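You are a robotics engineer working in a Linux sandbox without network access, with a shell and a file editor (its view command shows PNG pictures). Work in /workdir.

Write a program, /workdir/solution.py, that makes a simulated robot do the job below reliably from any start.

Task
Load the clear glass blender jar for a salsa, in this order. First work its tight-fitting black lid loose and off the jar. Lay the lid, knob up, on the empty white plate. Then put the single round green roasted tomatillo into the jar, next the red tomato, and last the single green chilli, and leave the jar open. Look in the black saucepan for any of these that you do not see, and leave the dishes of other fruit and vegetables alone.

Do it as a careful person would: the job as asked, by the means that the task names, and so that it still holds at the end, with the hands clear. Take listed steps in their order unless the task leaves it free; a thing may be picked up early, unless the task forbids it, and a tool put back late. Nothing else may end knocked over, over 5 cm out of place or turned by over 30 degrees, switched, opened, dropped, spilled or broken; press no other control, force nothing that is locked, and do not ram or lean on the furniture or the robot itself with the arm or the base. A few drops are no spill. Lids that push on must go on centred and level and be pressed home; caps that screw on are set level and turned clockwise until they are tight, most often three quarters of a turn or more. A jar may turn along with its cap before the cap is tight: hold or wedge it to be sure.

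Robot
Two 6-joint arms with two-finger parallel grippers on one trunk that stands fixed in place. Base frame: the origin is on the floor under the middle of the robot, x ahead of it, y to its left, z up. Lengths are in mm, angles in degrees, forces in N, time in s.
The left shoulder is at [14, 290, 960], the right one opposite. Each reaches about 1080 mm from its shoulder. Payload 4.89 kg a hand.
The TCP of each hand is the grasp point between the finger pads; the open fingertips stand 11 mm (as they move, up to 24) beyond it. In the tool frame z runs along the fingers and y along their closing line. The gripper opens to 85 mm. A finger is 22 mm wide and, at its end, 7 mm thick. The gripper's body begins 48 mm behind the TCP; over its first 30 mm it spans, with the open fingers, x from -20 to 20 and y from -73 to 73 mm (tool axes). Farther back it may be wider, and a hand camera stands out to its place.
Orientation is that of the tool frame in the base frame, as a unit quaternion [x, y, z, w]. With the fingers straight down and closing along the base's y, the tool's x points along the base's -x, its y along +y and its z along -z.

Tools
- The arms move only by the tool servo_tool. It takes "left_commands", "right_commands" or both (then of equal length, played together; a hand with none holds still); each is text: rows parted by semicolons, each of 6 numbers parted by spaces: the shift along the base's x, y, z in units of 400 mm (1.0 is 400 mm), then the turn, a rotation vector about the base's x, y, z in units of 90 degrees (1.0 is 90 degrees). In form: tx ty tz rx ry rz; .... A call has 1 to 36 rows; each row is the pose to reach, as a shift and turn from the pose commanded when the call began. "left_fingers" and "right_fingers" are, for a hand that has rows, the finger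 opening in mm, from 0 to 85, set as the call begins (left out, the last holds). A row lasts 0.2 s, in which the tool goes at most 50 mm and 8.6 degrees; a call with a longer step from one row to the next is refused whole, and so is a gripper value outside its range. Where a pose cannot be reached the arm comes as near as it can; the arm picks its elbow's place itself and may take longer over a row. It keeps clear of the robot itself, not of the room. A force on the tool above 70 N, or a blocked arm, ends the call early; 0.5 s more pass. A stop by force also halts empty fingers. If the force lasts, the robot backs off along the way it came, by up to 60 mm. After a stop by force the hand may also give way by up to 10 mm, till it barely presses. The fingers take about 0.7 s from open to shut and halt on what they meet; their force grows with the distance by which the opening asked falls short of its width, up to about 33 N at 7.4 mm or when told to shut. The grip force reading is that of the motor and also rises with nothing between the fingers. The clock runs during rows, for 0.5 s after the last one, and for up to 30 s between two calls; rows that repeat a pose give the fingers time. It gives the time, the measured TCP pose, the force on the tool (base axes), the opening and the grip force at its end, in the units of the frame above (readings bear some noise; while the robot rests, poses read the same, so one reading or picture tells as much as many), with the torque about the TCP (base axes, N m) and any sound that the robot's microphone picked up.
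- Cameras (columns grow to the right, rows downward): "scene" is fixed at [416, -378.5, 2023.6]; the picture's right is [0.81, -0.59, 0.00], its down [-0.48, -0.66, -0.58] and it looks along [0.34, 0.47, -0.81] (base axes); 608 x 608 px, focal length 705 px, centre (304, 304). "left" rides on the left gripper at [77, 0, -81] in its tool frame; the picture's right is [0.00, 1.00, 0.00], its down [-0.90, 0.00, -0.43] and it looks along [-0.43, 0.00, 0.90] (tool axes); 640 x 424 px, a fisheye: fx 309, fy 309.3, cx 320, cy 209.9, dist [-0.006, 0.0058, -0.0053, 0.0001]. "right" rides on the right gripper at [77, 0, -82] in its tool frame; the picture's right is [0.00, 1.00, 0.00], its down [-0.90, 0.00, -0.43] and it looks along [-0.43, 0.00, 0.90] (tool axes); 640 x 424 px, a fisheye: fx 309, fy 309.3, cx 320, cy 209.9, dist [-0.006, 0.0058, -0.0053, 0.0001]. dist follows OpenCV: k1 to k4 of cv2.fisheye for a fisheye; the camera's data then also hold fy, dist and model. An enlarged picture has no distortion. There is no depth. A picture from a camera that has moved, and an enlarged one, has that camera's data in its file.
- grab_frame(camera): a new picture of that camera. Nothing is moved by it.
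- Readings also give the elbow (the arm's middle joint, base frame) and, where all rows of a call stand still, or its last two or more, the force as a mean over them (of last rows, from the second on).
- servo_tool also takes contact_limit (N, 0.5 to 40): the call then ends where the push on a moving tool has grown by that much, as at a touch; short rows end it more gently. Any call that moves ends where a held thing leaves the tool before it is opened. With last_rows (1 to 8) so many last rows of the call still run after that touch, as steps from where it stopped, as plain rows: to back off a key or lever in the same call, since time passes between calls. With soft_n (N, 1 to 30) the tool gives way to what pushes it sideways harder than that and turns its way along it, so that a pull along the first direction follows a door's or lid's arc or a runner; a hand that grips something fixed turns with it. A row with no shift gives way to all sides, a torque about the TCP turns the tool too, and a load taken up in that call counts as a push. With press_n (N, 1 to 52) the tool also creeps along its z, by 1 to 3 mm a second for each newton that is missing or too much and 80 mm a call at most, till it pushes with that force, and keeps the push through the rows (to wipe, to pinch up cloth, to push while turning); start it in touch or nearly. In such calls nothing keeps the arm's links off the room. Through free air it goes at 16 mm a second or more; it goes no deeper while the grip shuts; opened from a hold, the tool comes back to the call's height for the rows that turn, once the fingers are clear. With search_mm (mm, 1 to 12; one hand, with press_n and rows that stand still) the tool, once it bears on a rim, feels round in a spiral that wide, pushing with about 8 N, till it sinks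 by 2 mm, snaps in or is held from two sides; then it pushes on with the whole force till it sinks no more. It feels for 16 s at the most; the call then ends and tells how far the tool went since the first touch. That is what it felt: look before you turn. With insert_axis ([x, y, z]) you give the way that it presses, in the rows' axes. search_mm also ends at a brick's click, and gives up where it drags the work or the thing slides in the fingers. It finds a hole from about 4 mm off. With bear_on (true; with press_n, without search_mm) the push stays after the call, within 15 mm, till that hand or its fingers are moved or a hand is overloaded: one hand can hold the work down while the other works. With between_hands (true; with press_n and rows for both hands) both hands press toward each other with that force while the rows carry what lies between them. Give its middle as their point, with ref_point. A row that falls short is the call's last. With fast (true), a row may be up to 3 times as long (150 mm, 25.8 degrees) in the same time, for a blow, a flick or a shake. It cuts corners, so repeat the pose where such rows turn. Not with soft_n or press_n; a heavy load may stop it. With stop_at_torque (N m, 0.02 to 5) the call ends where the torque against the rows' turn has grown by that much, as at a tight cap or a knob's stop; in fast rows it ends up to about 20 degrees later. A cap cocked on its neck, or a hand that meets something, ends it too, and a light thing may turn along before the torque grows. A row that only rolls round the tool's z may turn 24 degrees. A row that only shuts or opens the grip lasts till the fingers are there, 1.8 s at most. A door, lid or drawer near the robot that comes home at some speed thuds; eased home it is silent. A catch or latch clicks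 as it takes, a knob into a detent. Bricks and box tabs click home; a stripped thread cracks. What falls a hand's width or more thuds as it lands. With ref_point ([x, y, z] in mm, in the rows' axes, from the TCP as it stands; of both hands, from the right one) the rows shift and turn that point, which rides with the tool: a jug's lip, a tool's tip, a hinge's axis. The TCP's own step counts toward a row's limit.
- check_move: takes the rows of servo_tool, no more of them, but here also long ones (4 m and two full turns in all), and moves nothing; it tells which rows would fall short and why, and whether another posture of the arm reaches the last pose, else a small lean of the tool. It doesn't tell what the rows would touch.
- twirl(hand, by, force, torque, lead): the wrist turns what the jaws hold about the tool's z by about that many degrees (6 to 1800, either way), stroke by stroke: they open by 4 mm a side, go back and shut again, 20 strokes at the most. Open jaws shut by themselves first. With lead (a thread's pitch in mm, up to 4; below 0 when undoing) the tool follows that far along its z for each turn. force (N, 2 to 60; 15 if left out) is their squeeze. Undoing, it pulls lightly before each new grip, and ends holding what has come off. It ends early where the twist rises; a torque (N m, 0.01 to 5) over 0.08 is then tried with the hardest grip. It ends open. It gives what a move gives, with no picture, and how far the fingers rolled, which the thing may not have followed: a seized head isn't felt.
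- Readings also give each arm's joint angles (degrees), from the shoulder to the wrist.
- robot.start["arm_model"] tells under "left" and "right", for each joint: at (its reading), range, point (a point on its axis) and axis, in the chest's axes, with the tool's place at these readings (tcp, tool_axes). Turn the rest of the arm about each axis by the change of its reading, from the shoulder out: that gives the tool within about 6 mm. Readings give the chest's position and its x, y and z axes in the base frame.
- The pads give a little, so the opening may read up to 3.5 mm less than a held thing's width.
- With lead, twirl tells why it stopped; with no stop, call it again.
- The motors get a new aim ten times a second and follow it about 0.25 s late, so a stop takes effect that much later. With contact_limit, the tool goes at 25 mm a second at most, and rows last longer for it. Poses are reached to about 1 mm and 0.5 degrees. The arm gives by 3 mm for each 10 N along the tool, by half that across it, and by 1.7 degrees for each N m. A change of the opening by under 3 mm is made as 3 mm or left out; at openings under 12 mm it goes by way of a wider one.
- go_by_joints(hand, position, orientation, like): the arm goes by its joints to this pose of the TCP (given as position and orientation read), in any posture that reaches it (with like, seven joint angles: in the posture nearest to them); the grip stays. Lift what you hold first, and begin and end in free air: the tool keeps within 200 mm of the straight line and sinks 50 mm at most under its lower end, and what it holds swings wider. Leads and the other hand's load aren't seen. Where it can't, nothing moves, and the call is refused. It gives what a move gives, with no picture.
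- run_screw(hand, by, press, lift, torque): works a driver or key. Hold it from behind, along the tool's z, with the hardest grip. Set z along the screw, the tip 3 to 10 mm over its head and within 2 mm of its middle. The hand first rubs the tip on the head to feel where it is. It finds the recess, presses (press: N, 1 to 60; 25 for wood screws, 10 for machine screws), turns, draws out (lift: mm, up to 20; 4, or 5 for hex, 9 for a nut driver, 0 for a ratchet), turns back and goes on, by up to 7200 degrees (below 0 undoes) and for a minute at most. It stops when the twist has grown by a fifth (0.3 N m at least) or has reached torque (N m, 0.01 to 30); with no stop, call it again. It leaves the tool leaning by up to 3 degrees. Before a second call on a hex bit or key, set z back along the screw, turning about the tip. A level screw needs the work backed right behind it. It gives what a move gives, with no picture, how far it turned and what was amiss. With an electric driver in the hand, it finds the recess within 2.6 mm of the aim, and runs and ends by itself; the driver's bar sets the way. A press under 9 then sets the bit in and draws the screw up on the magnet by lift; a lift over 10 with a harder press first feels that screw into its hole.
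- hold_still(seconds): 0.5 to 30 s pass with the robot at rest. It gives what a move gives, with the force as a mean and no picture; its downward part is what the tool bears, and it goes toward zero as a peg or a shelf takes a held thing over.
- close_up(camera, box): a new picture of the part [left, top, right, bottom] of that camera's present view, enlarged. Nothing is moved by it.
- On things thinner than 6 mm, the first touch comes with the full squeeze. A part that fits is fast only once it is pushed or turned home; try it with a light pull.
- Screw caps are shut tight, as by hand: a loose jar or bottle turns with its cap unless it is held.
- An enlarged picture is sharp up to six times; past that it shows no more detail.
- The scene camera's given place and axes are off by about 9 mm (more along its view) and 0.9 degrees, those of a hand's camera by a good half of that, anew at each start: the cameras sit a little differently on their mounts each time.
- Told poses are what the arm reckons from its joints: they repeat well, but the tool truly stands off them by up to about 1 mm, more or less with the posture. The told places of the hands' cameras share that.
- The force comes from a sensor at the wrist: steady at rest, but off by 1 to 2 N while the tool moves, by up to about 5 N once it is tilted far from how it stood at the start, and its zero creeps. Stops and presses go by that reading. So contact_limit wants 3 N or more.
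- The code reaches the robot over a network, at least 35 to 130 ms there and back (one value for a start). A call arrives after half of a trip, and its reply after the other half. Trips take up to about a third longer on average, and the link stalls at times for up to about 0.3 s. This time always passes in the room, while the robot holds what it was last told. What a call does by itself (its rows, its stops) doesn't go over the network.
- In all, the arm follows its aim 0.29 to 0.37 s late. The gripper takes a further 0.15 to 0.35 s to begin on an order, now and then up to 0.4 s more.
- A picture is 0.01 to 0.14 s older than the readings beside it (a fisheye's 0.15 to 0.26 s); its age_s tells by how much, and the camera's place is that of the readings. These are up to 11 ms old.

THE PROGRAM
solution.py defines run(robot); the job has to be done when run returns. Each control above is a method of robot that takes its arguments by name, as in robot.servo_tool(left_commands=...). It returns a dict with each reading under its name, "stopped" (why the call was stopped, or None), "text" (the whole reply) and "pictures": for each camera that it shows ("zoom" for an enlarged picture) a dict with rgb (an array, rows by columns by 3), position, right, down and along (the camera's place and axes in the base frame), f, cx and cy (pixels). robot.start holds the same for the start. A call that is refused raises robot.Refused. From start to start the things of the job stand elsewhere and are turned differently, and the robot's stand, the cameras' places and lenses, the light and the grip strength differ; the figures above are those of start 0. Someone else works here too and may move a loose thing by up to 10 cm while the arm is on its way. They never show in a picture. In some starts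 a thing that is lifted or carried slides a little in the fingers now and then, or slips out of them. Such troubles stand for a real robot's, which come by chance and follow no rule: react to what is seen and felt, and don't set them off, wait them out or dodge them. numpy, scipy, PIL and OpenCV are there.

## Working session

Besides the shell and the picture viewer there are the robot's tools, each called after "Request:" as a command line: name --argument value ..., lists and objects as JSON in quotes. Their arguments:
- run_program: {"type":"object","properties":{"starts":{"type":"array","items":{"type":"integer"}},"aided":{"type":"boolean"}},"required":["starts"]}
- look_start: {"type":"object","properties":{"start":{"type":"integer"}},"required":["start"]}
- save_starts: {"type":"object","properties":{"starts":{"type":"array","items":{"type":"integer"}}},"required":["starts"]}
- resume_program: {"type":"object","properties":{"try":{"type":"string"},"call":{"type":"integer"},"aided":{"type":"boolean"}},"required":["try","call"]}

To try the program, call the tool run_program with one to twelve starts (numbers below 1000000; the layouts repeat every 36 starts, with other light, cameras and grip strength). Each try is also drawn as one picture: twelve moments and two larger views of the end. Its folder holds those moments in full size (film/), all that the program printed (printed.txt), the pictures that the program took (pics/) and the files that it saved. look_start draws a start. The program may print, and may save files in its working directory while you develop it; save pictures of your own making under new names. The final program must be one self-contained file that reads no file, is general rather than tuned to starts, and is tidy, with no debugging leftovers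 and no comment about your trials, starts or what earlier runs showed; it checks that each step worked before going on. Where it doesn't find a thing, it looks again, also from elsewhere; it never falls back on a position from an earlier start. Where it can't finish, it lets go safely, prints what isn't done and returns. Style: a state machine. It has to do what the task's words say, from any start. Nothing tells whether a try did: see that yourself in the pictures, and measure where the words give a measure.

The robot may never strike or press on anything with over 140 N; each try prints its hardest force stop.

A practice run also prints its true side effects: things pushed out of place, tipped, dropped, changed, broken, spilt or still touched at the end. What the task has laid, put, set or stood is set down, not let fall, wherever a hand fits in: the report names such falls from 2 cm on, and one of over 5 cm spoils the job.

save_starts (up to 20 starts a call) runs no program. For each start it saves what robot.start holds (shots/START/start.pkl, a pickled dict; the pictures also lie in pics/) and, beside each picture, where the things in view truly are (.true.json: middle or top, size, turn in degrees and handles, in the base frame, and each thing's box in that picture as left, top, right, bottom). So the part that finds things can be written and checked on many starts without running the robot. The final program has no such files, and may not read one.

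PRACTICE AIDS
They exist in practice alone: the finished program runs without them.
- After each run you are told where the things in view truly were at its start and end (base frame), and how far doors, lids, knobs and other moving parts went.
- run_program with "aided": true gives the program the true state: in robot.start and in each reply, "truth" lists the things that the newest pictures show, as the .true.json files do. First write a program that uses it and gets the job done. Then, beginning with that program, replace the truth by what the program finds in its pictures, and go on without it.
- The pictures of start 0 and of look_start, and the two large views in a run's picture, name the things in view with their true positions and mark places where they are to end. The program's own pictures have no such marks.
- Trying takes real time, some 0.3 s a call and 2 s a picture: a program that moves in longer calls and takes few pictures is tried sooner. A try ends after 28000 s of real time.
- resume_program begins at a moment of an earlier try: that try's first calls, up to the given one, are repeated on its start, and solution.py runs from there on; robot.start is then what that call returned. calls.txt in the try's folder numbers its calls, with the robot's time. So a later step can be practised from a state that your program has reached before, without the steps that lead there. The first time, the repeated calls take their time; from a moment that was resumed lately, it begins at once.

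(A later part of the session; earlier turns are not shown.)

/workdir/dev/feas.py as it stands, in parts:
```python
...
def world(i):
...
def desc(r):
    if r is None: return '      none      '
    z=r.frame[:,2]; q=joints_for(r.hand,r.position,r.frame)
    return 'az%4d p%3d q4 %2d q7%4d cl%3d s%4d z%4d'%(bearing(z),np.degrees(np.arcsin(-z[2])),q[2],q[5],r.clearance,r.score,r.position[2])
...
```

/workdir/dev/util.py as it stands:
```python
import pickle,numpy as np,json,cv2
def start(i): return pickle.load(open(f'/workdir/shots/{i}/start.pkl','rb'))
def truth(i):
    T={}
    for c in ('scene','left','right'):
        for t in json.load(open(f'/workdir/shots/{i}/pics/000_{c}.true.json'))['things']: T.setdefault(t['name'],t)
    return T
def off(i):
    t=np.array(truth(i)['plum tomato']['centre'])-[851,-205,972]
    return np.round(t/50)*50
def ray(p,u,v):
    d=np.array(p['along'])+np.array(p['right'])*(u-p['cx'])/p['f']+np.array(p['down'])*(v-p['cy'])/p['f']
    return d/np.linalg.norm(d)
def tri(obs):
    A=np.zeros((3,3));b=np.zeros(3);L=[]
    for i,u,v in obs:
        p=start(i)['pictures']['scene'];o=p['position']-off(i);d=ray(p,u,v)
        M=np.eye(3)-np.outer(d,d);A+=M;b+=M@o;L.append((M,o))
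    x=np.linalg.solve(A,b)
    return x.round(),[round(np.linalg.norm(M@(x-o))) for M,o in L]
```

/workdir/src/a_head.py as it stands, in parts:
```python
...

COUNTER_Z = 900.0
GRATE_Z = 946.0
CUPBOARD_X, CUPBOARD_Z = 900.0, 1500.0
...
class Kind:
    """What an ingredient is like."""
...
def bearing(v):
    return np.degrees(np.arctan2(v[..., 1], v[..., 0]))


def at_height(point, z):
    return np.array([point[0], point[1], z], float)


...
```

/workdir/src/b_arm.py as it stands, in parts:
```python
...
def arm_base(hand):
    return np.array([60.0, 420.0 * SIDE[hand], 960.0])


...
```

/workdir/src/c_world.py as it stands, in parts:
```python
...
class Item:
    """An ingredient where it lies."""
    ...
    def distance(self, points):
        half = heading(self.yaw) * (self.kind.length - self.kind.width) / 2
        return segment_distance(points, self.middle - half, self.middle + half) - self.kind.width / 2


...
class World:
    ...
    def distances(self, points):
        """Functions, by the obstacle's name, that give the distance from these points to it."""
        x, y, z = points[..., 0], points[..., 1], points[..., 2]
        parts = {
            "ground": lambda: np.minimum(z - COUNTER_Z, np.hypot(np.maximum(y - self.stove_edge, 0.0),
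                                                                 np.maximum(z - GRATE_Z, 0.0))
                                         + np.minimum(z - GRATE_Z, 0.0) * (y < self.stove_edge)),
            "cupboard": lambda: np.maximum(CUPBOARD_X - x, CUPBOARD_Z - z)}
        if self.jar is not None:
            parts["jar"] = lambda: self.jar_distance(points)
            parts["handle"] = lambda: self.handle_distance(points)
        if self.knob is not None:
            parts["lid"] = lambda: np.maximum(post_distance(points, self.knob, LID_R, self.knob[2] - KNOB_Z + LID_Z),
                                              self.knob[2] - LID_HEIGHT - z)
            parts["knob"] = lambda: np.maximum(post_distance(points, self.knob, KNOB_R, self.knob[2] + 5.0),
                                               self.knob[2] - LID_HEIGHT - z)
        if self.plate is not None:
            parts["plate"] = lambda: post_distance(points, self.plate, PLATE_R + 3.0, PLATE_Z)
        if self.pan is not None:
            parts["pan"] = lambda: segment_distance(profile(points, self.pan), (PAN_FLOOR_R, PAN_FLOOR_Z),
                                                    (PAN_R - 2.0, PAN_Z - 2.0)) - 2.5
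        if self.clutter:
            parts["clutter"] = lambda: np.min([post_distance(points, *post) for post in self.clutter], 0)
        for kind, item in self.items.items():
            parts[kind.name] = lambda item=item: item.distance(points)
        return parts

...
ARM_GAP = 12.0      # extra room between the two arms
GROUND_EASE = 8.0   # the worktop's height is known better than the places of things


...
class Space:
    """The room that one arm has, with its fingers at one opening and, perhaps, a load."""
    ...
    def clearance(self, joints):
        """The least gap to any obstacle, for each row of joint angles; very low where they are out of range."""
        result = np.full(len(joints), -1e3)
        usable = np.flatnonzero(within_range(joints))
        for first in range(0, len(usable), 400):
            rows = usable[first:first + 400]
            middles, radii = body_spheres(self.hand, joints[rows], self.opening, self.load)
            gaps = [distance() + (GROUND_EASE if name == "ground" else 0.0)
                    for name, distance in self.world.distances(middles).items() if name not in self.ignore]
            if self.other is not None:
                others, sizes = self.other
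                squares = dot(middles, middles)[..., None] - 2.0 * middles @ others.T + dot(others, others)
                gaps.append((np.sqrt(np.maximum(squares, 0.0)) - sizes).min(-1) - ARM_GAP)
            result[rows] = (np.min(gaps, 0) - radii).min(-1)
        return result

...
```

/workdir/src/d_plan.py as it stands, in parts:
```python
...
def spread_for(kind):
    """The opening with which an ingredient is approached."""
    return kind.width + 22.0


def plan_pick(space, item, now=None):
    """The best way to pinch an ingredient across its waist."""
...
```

```bash
cd /workdir && python - <<'E'
import re
s=open('src/c_world.py').read()
old=s[s.index('        parts = {\n'):s.index('        if self.jar is not None:')]
new='''        parts = {"counter": lambda: np.maximum(z - COUNTER_Z, COUNTER_X - x),
                 "cupboard": lambda: np.maximum(CUPBOARD_X - x, CUPBOARD_Z - z)}
        if self.stove_edge is not None:
            parts["stove"] = lambda: np.maximum(np.maximum(z - GRATE_Z, y - self.stove_edge), COUNTER_X - x)
'''
s=s.replace(old,new)
s=s.replace('''GROUND_EASE = 8.0   # the worktop's height is known better than the places of things
''','''PAD_EASE = 12.0     # the pads may come this much nearer to the worktop than to things whose places are measured
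''')
s=s.replace('''            gaps = [distance() + (GROUND_EASE if name == "ground" else 0.0)
''','''            ease = PAD_EASE * (radii < 4.0)
            gaps = [distance() + (ease if name in ("counter", "stove") else 0.0)
''')
open('src/c_world.py','w').write(s)
s=open('src/a_head.py').read()
s=s.replace('COUNTER_Z = 900.0\n','COUNTER_X, COUNTER_Z = 480.0, 900.0  # nothing of the kitchen is nearer than COUNTER_X\n')
open('src/a_head.py','w').write(s)
E
python dev/feas.py
```

```text
0 chilli l az   0 p 85 q4 33 q7  -6 cl 16 s  13 z 927 | r       none       | drop       none       0.2
1 chilli l az -85 p 29 q4 61 q7 111 cl 15 s   5 z 925 | r az  79 p 70 q4 29 q7 -91 cl 15 s   8 z 931 | drop az  -4 p 59 q4 46 q7  37 cl 15 s  14 z1131 1.1
2 chilli l az -17 p 79 q4 31 q7 153 cl 16 s  13 z 927 | r       none       | drop az  54 p 67 q4 44 q7 -25 cl 19 s  14 z1132 0.9
3 chilli l       none       | r       none       | drop az  36 p 14 q4 31 q7 162 cl 17 s   8 z1172 0.2
4 chilli l az  24 p 75 q4 30 q7  79 cl 14 s   6 z 931 | r       none       | drop az  42 p 22 q4 28 q7  -3 cl 14 s   7 z1158 0.2
5 chilli l az  18 p 85 q4 59 q7   5 cl 16 s  13 z 927 | r       none       | drop az  48 p 59 q4 38 q7 156 cl 15 s  14 z1131 0.6
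6 chilli l az -46 p 79 q4 31 q7 -95 cl 15 s  11 z 929 | r       none       | drop       none       0.1
7 chilli l az  -2 p 79 q4 33 q7  -5 cl 16 s  13 z 927 | r       none       | drop az -24 p 59 q4 55 q7-125 cl 15 s  14 z1131 1.5
8 chilli l az  59 p 85 q4 48 q7  36 cl 16 s  13 z 927 | r       none       | drop az  66 p 37 q4 45 q7 146 cl 16 s  13 z1144 0.5
9 chilli l az  73 p 85 q4 36 q7 -92 cl 16 s  13 z 927 | r       none       | drop az  48 p 37 q4 41 q7 161 cl 16 s  13 z1144 0.4
10 chilli l az -62 p 35 q4 26 q7 123 cl 10 s -19 z 928 | r       none       | drop az   6 p 59 q4 39 q7-158 cl 15 s  14 z1131 0.5
11 chilli l az -32 p 39 q4 47 q7   0 cl  3 s -30 z 931 | r       none       | drop az  52 p 37 q4 39 q7 161 cl 16 s  13 z1144 0.3
12 chilli l az  -6 p 85 q4 29 q7  88 cl 15 s  12 z 927 | r       none       | drop az  15 p 37 q4 38 q7   5 cl 16 s  13 z1144 0.4
13 chilli l az -38 p 85 q4 34 q7 105 cl 16 s  13 z 927 | r       none       | drop az  17 p 52 q4 34 q7  -8 cl 17 s  13 z1146 0.5
14 chilli l az -55 p 79 q4 29 q7  92 cl 15 s  11 z 929 | r       none       | drop az  52 p 59 q4 53 q7 155 cl 15 s  14 z1131 0.9
15 chilli l az  63 p 85 q4 62 q7  69 cl 16 s  13 z 927 | r       none       | drop az -28 p 59 q4 41 q7  54 cl 15 s  14 z1131 1.1
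16 chilli l az   7 p 79 q4 33 q7  11 cl 16 s  13 z 927 | r       none       | drop az  27 p 52 q4 37 q7  -7 cl 23 s  13 z1146 0.5
17 chilli l az -32 p 50 q4 29 q7  -3 cl 15 s  -2 z 931 | r       none       | drop az  25 p 59 q4 38 q7   6 cl 15 s  14 z1131 0.4
18 chilli l az  -5 p 65 q4 38 q7   2 cl 17 s  12 z 928 | r       none       | drop az -13 p 59 q4 40 q7-142 cl 15 s  14 z1131 0.8
19 chilli l az -21 p 79 q4 40 q7  -1 cl 16 s  13 z 927 | r       none       | drop az -12 p 75 q4 49 q7  52 cl 17 s  14 z1132 1.7
20 chilli l az -40 p 45 q4 52 q7 -35 cl 10 s   7 z 926 | r       none       | drop az  17 p 59 q4 41 q7   6 cl 15 s  14 z1131 0.5
21 chilli l az  56 p 45 q4 30 q7-124 cl 15 s   0 z 930 | r       none       | drop az  67 p 59 q4 39 q7 -40 cl 15 s  14 z1131 0.6
22 chilli l       none       | r       none       | drop az  42 p 37 q4 57 q7  -6 cl 14 s  13 z1144 0.5
23 chilli l az -92 p 85 q4 75 q7 -84 cl 16 s  13 z 927 | r az  64 p 39 q4 53 q7 141 cl  6 s  -9 z 929 | drop az  15 p 59 q4 46 q7   6 cl 15 s  14 z1131 0.8
24 chilli l az  16 p 85 q4 85 q7  19 cl 16 s  13 z 926 | r az  15 p 65 q4 32 q7  22 cl 17 s  12 z 928 | drop az  29 p 52 q4 41 q7  -7 cl 23 s  13 z1146 0.7
25 chilli l az -59 p 85 q4 51 q7 119 cl 16 s  13 z 926 | r       none       | drop az  64 p 82 q4 39 q7 -86 cl 18 s  14 z1132 1.5
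26 chilli l az -56 p 35 q4 30 q7  91 cl 14 s  -1 z 928 | r       none       | drop az  31 p 14 q4 33 q7 162 cl 18 s  10 z1172 0.3
27 chilli l az -74 p 29 q4 37 q7 141 cl 13 s -11 z 927 | r az  15 p 59 q4 29 q7-132 cl 14 s  -6 z 933 | drop az  50 p 59 q4 43 q7 -24 cl 15 s  14 z1131 0.6
28 chilli l az -33 p 70 q4 43 q7 150 cl 16 s  12 z 928 | r       none       | drop az  -5 p 59 q4 43 q7-158 cl 15 s  14 z1131 0.6
29 chilli l az -44 p 45 q4 35 q7 -24 cl 16 s  10 z 926 | r       none       | drop az -18 p 67 q4 48 q7  37 cl 19 s  14 z1132 1.2
30 chilli l az -80 p 29 q4 30 q7 100 cl 15 s   2 z 925 | r       none       | drop az  21 p 59 q4 43 q7   6 cl 15 s  14 z1131 0.5
31 chilli l az  19 p 85 q4 41 q7-150 cl 16 s  13 z 927 | r       none       | drop az  30 p 45 q4 37 q7  -6 cl 21 s  13 z1145 0.4
32 chilli l az   4 p 85 q4 33 q7 -13 cl 16 s  13 z 927 | r       none       | drop az  53 p 59 q4 46 q7 -24 cl 15 s  14 z1131 0.6
33 chilli l az -17 p 70 q4 36 q7 161 cl 17 s  12 z 928 | r       none       | drop az  75 p 37 q4 38 q7 -51 cl 16 s  13 z1144 0.5
34 chilli l az -30 p 39 q4 34 q7 157 cl 13 s   9 z 925 | r       none       | drop az  60 p 37 q4 44 q7 -33 cl 16 s  13 z1144 0.4
35 chilli l az -47 p 79 q4 31 q7 -95 cl 15 s  12 z 929 | r       none       | drop az  29 p 22 q4 33 q7  -3 cl 14 s   8 z1158 0.3
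```

```bash
cd /workdir && cat > dev/feas2.py <<'E'
exec(open('dev/feas.py').read().split("if __name__")[0])
for i in (3,22,10,11,27,17):
    print('start',i)
    for sh in ((0,0),(0,-20),(0,-40),(-28,-28),(0,40),(0,-70),(0,-100),(-70,-70)):
        w=world(i); w.knob=at_height(w.plate,950); w.jar=w.jar+np.array([*sh,0]); w.handle=bearing(arm_base('right')-w.jar)
        it=w.items[CHILLI]
        print('  ',sh,desc(plan_pick(Space(w,'left',spread_for(CHILLI),ignore=('chilli',)),it)),'| any yaw',desc(plan_pick(Space(w,'left',spread_for(CHILLI),ignore=('chilli',)),Item(Kind('chilli',26,26,24),it.middle))))
E
python dev/feas2.py
```

```text
start 3
   (0, 0)       none       | any yaw       none      
   (0, -20)       none       | any yaw       none      
   (0, -40)       none       | any yaw       none      
   (-28, -28)       none       | any yaw       none      
   (0, 40)       none       | any yaw       none      
   (0, -70) az -33 p 39 q4 23 q7 -15 cl  8 s  -2 z 927 | any yaw az -33 p 39 q4 23 q7  -7 cl 11 s  -2 z 929
   (0, -100) az -23 p 39 q4 28 q7 158 cl 12 s   4 z 927 | any yaw az -33 p 39 q4 23 q7 149 cl 14 s   5 z 927
   (-70, -70) az -23 p 39 q4 28 q7 158 cl 14 s   7 z 927 | any yaw az -23 p 39 q4 28 q7 158 cl 14 s   7 z 927
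start 22
   (0, 0)       none       | any yaw az -65 p 45 q4 36 q7 -60 cl 16 s  10 z 926
   (0, -20) az -55 p 45 q4 44 q7 -17 cl 13 s -15 z 932 | any yaw az -65 p 50 q4 32 q7 119 cl 17 s  11 z 927
   (0, -40) az -45 p 45 q4 50 q7 -13 cl 13 s  -6 z 931 | any yaw az -65 p 50 q4 32 q7 119 cl 17 s  11 z 927
   (-28, -28) az -55 p 59 q4 27 q7 -12 cl 12 s  -5 z 933 | any yaw az -55 p 55 q4 35 q7 -49 cl 17 s  11 z 927
   (0, 40)       none       | any yaw az -75 p 35 q4 30 q7 106 cl 16 s   9 z 924
   (0, -70) az -45 p 59 q4 34 q7  -8 cl 13 s   2 z 932 | any yaw az -45 p 59 q4 34 q7 141 cl 13 s  11 z 928
   (0, -100) az -35 p 65 q4 30 q7  -6 cl 15 s   8 z 931 | any yaw az -35 p 65 q4 30 q7 -28 cl 17 s  12 z 928
   (-70, -70) az -25 p 65 q4 32 q7  -3 cl 14 s  10 z 930 | any yaw az -25 p 65 q4 32 q7 -18 cl 14 s  12 z 928
start 10
   (0, 0) az -62 p 35 q4 26 q7 123 cl 10 s -19 z 928 | any yaw az -62 p 29 q4 28 q7 141 cl 16 s   8 z 923
   (0, -20) az -62 p 39 q4 22 q7 -66 cl 14 s -15 z 931 | any yaw az -52 p 29 q4 37 q7 152 cl 15 s   9 z 923
   (0, -40) az -62 p 39 q4 22 q7 -66 cl 14 s -15 z 931 | any yaw az -52 p 39 q4 32 q7 147 cl 14 s  10 z 925
   (-28, -28) az -62 p 39 q4 22 q7 -66 cl 14 s -15 z 931 | any yaw az -52 p 39 q4 32 q7 147 cl 15 s  10 z 925
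   (0, 40)       none       | any yaw       none      
   (0, -70) az -62 p 39 q4 22 q7 -66 cl 14 s -15 z 931 | any yaw az -42 p 39 q4 38 q7 156 cl 16 s  10 z 925
   (0, -100) az -62 p 39 q4 22 q7 -66 cl 14 s -15 z 931 | any yaw az -42 p 45 q4 33 q7 -24 cl 16 s  10 z 926
   (-70, -70) az -62 p 39 q4 22 q7 -66 cl 14 s -15 z 931 | any yaw az -42 p 45 q4 33 q7 -24 cl 16 s  10 z 926
start 11
   (0, 0) az -32 p 39 q4 47 q7   0 cl  3 s -30 z 931 | any yaw az -52 p 45 q4 32 q7 -46 cl 12 s   9 z 926
   (0, -20) az -32 p 50 q4 39 q7   3 cl 13 s -10 z 932 | any yaw az -42 p 50 q4 34 q7 -36 cl 17 s  11 z 927
   (0, -40) az -32 p 55 q4 32 q7  10 cl 14 s  -5 z 933 | any yaw az -32 p 55 q4 33 q7 152 cl 17 s  11 z 927
   (-28, -28) az -32 p 55 q4 32 q7  10 cl 13 s  -5 z 933 | any yaw az -32 p 55 q4 33 q7 152 cl 13 s  11 z 927
   (0, 40)       none       | any yaw az -52 p 35 q4 39 q7 137 cl 12 s   6 z 924
   (0, -70) az -12 p 50 q4 42 q7   7 cl 11 s   1 z 930 | any yaw az -32 p 55 q4 33 q7 152 cl 17 s  11 z 927
   (0, -100) az  -2 p 59 q4 26 q7  17 cl 13 s   7 z 930 | any yaw az -32 p 55 q4 33 q7 152 cl 17 s  11 z 927
   (-70, -70) az -12 p 55 q4 36 q7  15 cl 15 s   5 z 931 | any yaw az -32 p 55 q4 33 q7 152 cl 17 s  11 z 927
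start 27
   (0, 0) az -74 p 29 q4 37 q7 141 cl 13 s -11 z 927 | any yaw az -74 p 29 q4 37 q7 126 cl 14 s   7 z 923
   (0, -20) az -64 p 35 q4 44 q7 152 cl  9 s  -6 z 928 | any yaw az -74 p 39 q4 32 q7 129 cl 13 s   7 z 927
   (0, -40) az -64 p 39 q4 41 q7 -22 cl 12 s  -3 z 931 | any yaw az -74 p 39 q4 32 q7 121 cl 14 s  10 z 925
   (-28, -28) az -64 p 39 q4 41 q7 149 cl 13 s   2 z 929 | any yaw az -74 p 39 q4 32 q7 121 cl 16 s  10 z 925
   (0, 40)       none       | any yaw az -84 p 25 q4 25 q7 110 cl  8 s   0 z 922
   (0, -70) az -64 p 50 q4 33 q7 -25 cl 14 s   2 z 931 | any yaw az -74 p 39 q4 32 q7 121 cl 16 s  10 z 925
   (0, -100) az -54 p 55 q4 33 q7 -22 cl 13 s   6 z 930 | any yaw az -64 p 50 q4 33 q7 131 cl 17 s  11 z 927
   (-70, -70) az -44 p 45 q4 48 q7 -25 cl 16 s  10 z 926 | any yaw az -54 p 55 q4 34 q7 -37 cl 17 s  11 z 927
start 17
   (0, 0) az -32 p 50 q4 29 q7  -3 cl 15 s  -2 z 931 | any yaw az -32 p 45 q4 35 q7 -24 cl 16 s  10 z 926
   (0, -20) az -22 p 45 q4 38 q7   0 cl 15 s   2 z 930 | any yaw az -32 p 45 q4 35 q7 -24 cl 16 s  10 z 926
   (0, -40) az -22 p 50 q4 32 q7  -1 cl 15 s   4 z 930 | any yaw az -22 p 50 q4 32 q7 -16 cl 17 s  11 z 927
   (-28, -28) az -22 p 50 q4 32 q7  -1 cl 15 s   4 z 930 | any yaw az -22 p 50 q4 32 q7 -16 cl 17 s  11 z 927
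   (0, 40) az -42 p 45 q4 29 q7  -4 cl 13 s -14 z 932 | any yaw az -42 p 39 q4 34 q7 146 cl 16 s  10 z 925
   (0, -70) az -12 p 50 q4 33 q7   0 cl 16 s   8 z 929 | any yaw az -12 p 50 q4 33 q7  -6 cl 17 s  11 z 927
   (0, -100) az  -2 p 50 q4 31 q7   2 cl 17 s  10 z 927 | any yaw az -12 p 50 q4 33 q7  -6 cl 17 s  11 z 927
   (-70, -70) az  -2 p 50 q4 31 q7   2 cl 17 s  10 z 927 | any yaw az -12 p 50 q4 33 q7  -6 cl 17 s  11 z 927
```

```bash
cd /workdir && head -c 3500 runs/014_start7/printed.txt; echo; head -c 5000 runs/010_start7/printed.txt
```

```text
right t 33.9 p [797.9, -304.1, 1104.5] err 1.1 F [-0.4, 0.2, 0.7] T [-0.01, -0.03, 0.03] op 55.1 0.0 stop None
right t 35.6 p [832.3, -328.6, 995.4] err 0.6 F [-0.1, 0.2, 1.1] T [0.01, 0.02, 0.01] op 55.1 0.1 stop None
right t 37.6 p [838.8, -333.5, 972.3] err 0.6 F [-0.3, 0.3, 1.2] T [-0.04, -0.04, 0.02] op 55.1 0.1 stop stopped in row 1 (right hand): the force on the tool changed by as much as was asked; the commanded pose now lies on the row's line, as far along as the tool got
right t 39.1 p [838.6, -333.8, 974.4] err 2.1 F [-1.8, -1.2, 4.0] T [0.02, 0.03, 0.0] op 42.4 0.6 stop None
right t 41.3 p [838.7, -333.7, 975.1] err 2.8 F [0.0, -0.3, 0.5] T [0.05, 0.03, 0.01] op 38.5 0.1 stop stopped in row 2 (right hand): the held thing left the tool; the commanded pose is now the measured one
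right t 42.4 p [838.8, -333.7, 975.3] err 0.2 F [0.2, 0.5, 1.1] T [0.01, 0.02, -0.01] op 35.9 1.8 stop None
right t 44.4 p [838.7, -333.7, 975.6] err 0.5 F [-0.2, 0.1, 0.7] T [-0.02, 0.01, 0.0] op 35.6 8.8 stop None
right t 45.9 p [797.3, -304.6, 1104.9] err 0.3 F [-0.1, -0.1, 0.3] T [0.0, 0.01, 0.01] op 35.6 8.0 stop None
right t 48.4 p [680.5, -199.7, 1199.7] err 0.7 F [1.2, -0.5, 0.7] T [0.0, 0.17, 0.08] op 35.6 8.3 stop None
right t 51.2 p [705.7, 43.8, 1200.7] err 1.6 F [1.0, -0.1, 1.5] T [-0.06, 0.22, 0.07] op 35.6 8.5 stop None
right t 52.9 p [705.2, 44.9, 1170.6] err 0.6 F [0.7, -0.3, 1.3] T [-0.03, 0.17, 0.06] op 35.6 8.6 stop None
right t 54.8 p [705.3, 45.1, 1169.6] err 0.5 F [0.6, -0.3, 1.6] T [-0.02, 0.17, 0.08] op 47.6 0.2 stop None
thud
right t 57.5 p [680.3, -199.9, 1199.8] err 0.4 F [0.7, -0.2, 1.3] T [-0.04, 0.16, 0.07] op 47.6 0.1 stop None
    roasted tomatillo ([681.0, 49.0, 935.0], 105.0, 29)
right t 62.2 p [801.5, -254.9, 1121.9] err 0.5 F [-0.2, 0.4, -0.2] T [-0.08, -0.03, 0.02] op 70.5 0.1 stop None
right t 63.9 p [801.2, -255.0, 999.9] err 0.2 F [0.6, 0.0, 0.2] T [-0.02, 0.09, 0.03] op 70.5 0.0 stop None
right t 65.6 p [801.0, -255.1, 975.1] err 0.1 F [0.0, 0.3, 0.0] T [-0.07, -0.01, 0.03] op 70.5 0.0 stop None
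right t 67.1 p [801.0, -255.1, 975.2] err 0.2 F [0.0, 0.5, 0.2] T [-0.11, -0.01, 0.03] op 52.5 0.2 stop None
right t 68.5 p [801.0, -255.1, 975.2] err 0.2 F [0.0, 0.4, 0.2] T [-0.1, 0.0, 0.03] op 48.4 0.0 stop None
right t 70.2 p [801.0, -255.1, 975.4] err 0.4 F [0.2, 0.5, 0.7] T [-0.11, -0.02, 0.04] op 46.0 3.5 stop None
right t 71.5 p [801.3, -255.1, 975.7] err 0.8 F [0.3, 0.6, 0.8] T [-0.13, 0.0, 0.04] op 44.7 8.1 stop None
right t 73.0 p [801.1, -255.1, 1121.8] err 0.2 F [0.3, 0.1, -1.3] T [-0.04, 0.03, 0.02] op 44.7 8.4 stop None
right t 76.1 p [730.8, -224.1, 1167.3] err 65.0 F [0.9, -0.5, -0.4] T [0.03, 0.1, 0.08] op 44.7 8.7 stop None
right t 77.0 p [731.9, -215.0, 1167.1] err 263.5 F [0.8, -0.3, -0.7] T [0.02, 0.08, 0.07] op 44.7 8.2 stop None
right t 77.8 p [731.4, -215.2, 1138.1] err 263.5 F [0.7, 0.0, -0.2] T [-0.04, 0.08, 0.08] op 44.7 7.9 stop None
right t 79.7 p [731.4, -215.3, 1137.6] err 263.6 F [1.0, 0.0, 0.5] T [-0.04, 0.12, 0.09] op 57.2 0.1 stop None
thud
right t 81.6 p [706.3, -460.2, 1167.6] err 263.5 F [0.5, -0.3, 0.6] T [-0.01, 0.06, 0.05] op 56.7 0.0 stop None
    plum tomato ([917.0, 115.0, 923.0], 129.0, 160)
right t 84.1 p [645.8, -487.3, 1180.5] err 279.7 F [0.8, -0.3, 1.0] T [-0.02, 0.11, 0.08] op 56.7 0.1 stop None
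left t 86.1 p [757.7, 188.8, 1199.3] err 0.6 F [-0.6, -2.9, -1.0] T [0.23, -0.12, 0.16] op 29.9 0.0 stop None
left t 87.4 p [757.2, 89.4, 1179.1] err 0.7 F [0.3, -1.4, -0.2] T
left t 2.5 p [703.9, 45.3, 1228.0] err 0.3 F [-0.9, -0.7, -0.5] T [0.1, -0.15, 0.01] op 85.3 0.0 stop None
left t 4.4 p [703.8, 45.3, 1173.7] err 0.5 F [-1.0, -0.5, 0.6] T [0.08, -0.15, 0.02] op 85.3 0.0 stop None
left t 6.7 p [703.9, 45.4, 1173.9] err 0.4 F [-1.1, -0.4, 0.1] T [0.04, -0.18, 0.03] op 39.3 25.0 stop None
right t 9.6 p [530.3, -93.7, 1078.0] err 1.1 F [1.2, -0.5, 3.6] T [-0.27, 0.44, 0.18] op 60.3 0.1 stop None
right t 11.5 p [625.6, -27.3, 1047.2] err 0.8 F [1.1, -0.7, 3.2] T [-0.23, 0.4, 0.19] op 60.3 0.1 stop None
right t 13.6 p [625.6, -27.9, 1047.3] err 0.5 F [0.9, -0.7, 3.8] T [-0.08, 0.48, 0.21] op 15.6 24.5 stop None
left t 15.6 p [704.0, 44.8, 1193.6] err 0.4 F [0.4, -1.0, -0.9] T [0.15, 0.05, 0.0] op 39.3 24.9 stop None
left t 16.5 p [703.6, 44.6, 1218.9] err 0.6 F [-0.5, -0.4, -1.5] T [0.03, -0.09, -0.01] op 39.3 24.6 stop None
right t 18.6 p [626.3, -28.1, 1047.0] err 0.3 F [1.4, -0.3, 3.6] T [-0.28, 0.43, 0.18] op 60.1 0.0 stop None
right t 19.9 p [530.7, -94.1, 1078.1] err 0.5 F [2.0, -0.1, 3.3] T [-0.26, 0.43, 0.18] op 60.1 0.0 stop None
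left t 22.5 p [790.9, 421.1, 1199.8] err 0.2 F [-0.2, -0.6, -0.6] T [0.1, -0.04, 0.0] op 39.3 24.3 stop None
left t 24.1 p [790.5, 420.2, 980.0] err 0.9 F [-0.7, -0.9, -0.9] T [0.14, -0.11, 0.01] op 39.3 24.9 stop None
left t 26.4 p [791.0, 420.4, 950.7] err 20.7 F [-0.8, -1.0, 1.0] T [0.13, -0.11, 0.03] op 39.5 24.9 stop stopped in row 2 (left hand): the force on the tool changed by as much as was asked; the commanded pose now lies on the row's line, as far along as the tool got
left t 28.1 p [791.0, 420.4, 950.8] err 0.1 F [-0.8, -1.4, 0.4] T [0.21, -0.1, 0.04] op 69.9 0.0 stop None
left t 29.5 p [790.8, 421.2, 1100.6] err 0.8 F [-0.1, -0.8, -0.5] T [0.08, -0.04, -0.01] op 69.9 0.1 stop None
right t 31.8 p [539.4, -200.0, 1220.3] err 0.7 F [0.1, 0.3, 0.9] T [-0.06, 0.04, 0.01] op 60.1 0.1 stop None
right t 34.7 p [817.6, -333.6, 1181.3] err 2.0 F [-0.2, 0.1, 0.1] T [-0.02, -0.03, 0.0] op 60.1 0.0 stop None
right t 37.0 p [838.3, -333.4, 1084.3] err 1.0 F [-0.3, 0.0, -0.1] T [-0.01, -0.06, 0.02] op 60.1 0.1 stop None
right t 38.5 p [839.2, -334.5, 1004.6] err 10.6 F [3.7, -2.9, 6.7] T [0.21, 0.35, 0.02] op 61.9 4.9 stop None
right t 39.6 p [839.0, -333.5, 1003.8] err 31.8 F [-2.3, 3.5, 7.1] T [-0.5, -0.13, -0.07] op 60.3 0.1 stop stopped in row 1 (right hand): the force on the tool changed by as much as was asked; the commanded pose now lies on the row's line, as far along as the tool got
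right t 41.9 p [839.5, -334.7, 1002.8] err 1.6 F [0.1, -0.3, 4.2] T [0.0, 0.0, 0.03] op 0.0 15.0 stop None
right t 43.1 p [830.3, -335.4, 1090.0] err 110.6 F [-0.3, 0.0, -0.6] T [-0.03, -0.06, 0.01] op 0.0 19.8 stop stopped in row 3 (right hand): the held thing left the tool; the commanded pose is now the measured one
right t 46.0 p [709.4, 26.5, 1194.1] err 20.2 F [-0.1, 0.0, 0.2] T [0.0, -0.02, 0.03] op 0.0 19.4 stop None
right t 48.1 p [710.0, 25.4, 1132.6] err 21.8 F [-0.2, 0.0, 0.4] T [-0.01, -0.01, 0.03] op 0.0 20.3 stop None
right t 50.7 p [709.9, 25.3, 1093.5] err 57.3 F [0.0, 0.3, 0.1] T [-0.05, -0.02, 0.02] op 0.0 20.0 stop stopped in row 2 (right hand): the force on the tool changed by as much as was asked; the commanded pose now lies on the row's line, as far along as the tool got
right t 51.6 p [709.8, 25.5, 1096.9] err 0.6 F [0.1, -0.1, -0.5] T [0.01, 0.0, 0.02] op 0.0 20.4 stop None
right t 53.7 p [709.6, 26.3, 1096.8] err 1.3 F [-0.4, 1.6, -0.6] T [-0.04, -0.03, 0.01] op 59.5 0.1 stop None

right_elbow: [310.9, -295.9, 1280.0]
right joints allow a turn about the tool's z of: [160.0, -190.0]
chest position: [0.1, 0.1, 960.0]
chest axes: [[1.0, 0.0, 0.0], [0.0, 1.0, 0.0], [0.0, 0.0, 1.0]] dict_keys(['stopped', 'text', 'clock', 'left_position', 'left_orientation', 'left_wrist_force', 'left_mean force', 'left_wrist_torque', 'left_opening', 'left_grip_force', 'left_joint angles', 'left_elbow', 'right_position', 'right_orientation', 'right_wrist_force', 'right_mean force', 'right_wrist_torque', 'right_opening', 'right_grip_force', 'right_joint angles', 'right_elbow', "right joints allow a turn about the tool's z of", 'chest position', 'chest axes', 'truth', 'pictures'])
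right t 55.2 p [703.7, 42.3, 1187.6] err 12.7 F [0.3, 0.1, 0.0] T [-0.02, 0.04, 0.01] op 60.1 0.1 stop None
    roasted tomatillo ([845.0, -338.0, 964.0], -96.0, 29)
right t 57.6 p [780.2, -257.6, 1167.0] err 13.3 F [-0.1, 0.4, 0.0] T [-0.05, -0.01, 0.03] op 75.1 0.1 stop None
right t 61.0 p [799.9, -257.4, 1078.7] err 13.6 F [0.3, 0.2, 0.0] T [-0.03, 0.03, 0.02] op 75.1 0.1 stop None
right t 62.5 p [800.4, -257.3, 988.9] err 13.3 F [0.1, -0.1, -0.1] T [0.0, 0.0, 0.02] op 75.1 0.1 stop None
right t 64.5 p [800.4, -257.5, 964.6] err 10.7 F [0.4, 0.0, 1.0] T [-0.03, 0.07, 0.04] op 75.1 0.3 stop stopped in row 1 (right hand): the force on the tool changed by as much as was asked; the commanded pose now lies on the row's line, as far along as the tool got
right t 66.6 p [800.1, -257.3, 9
```

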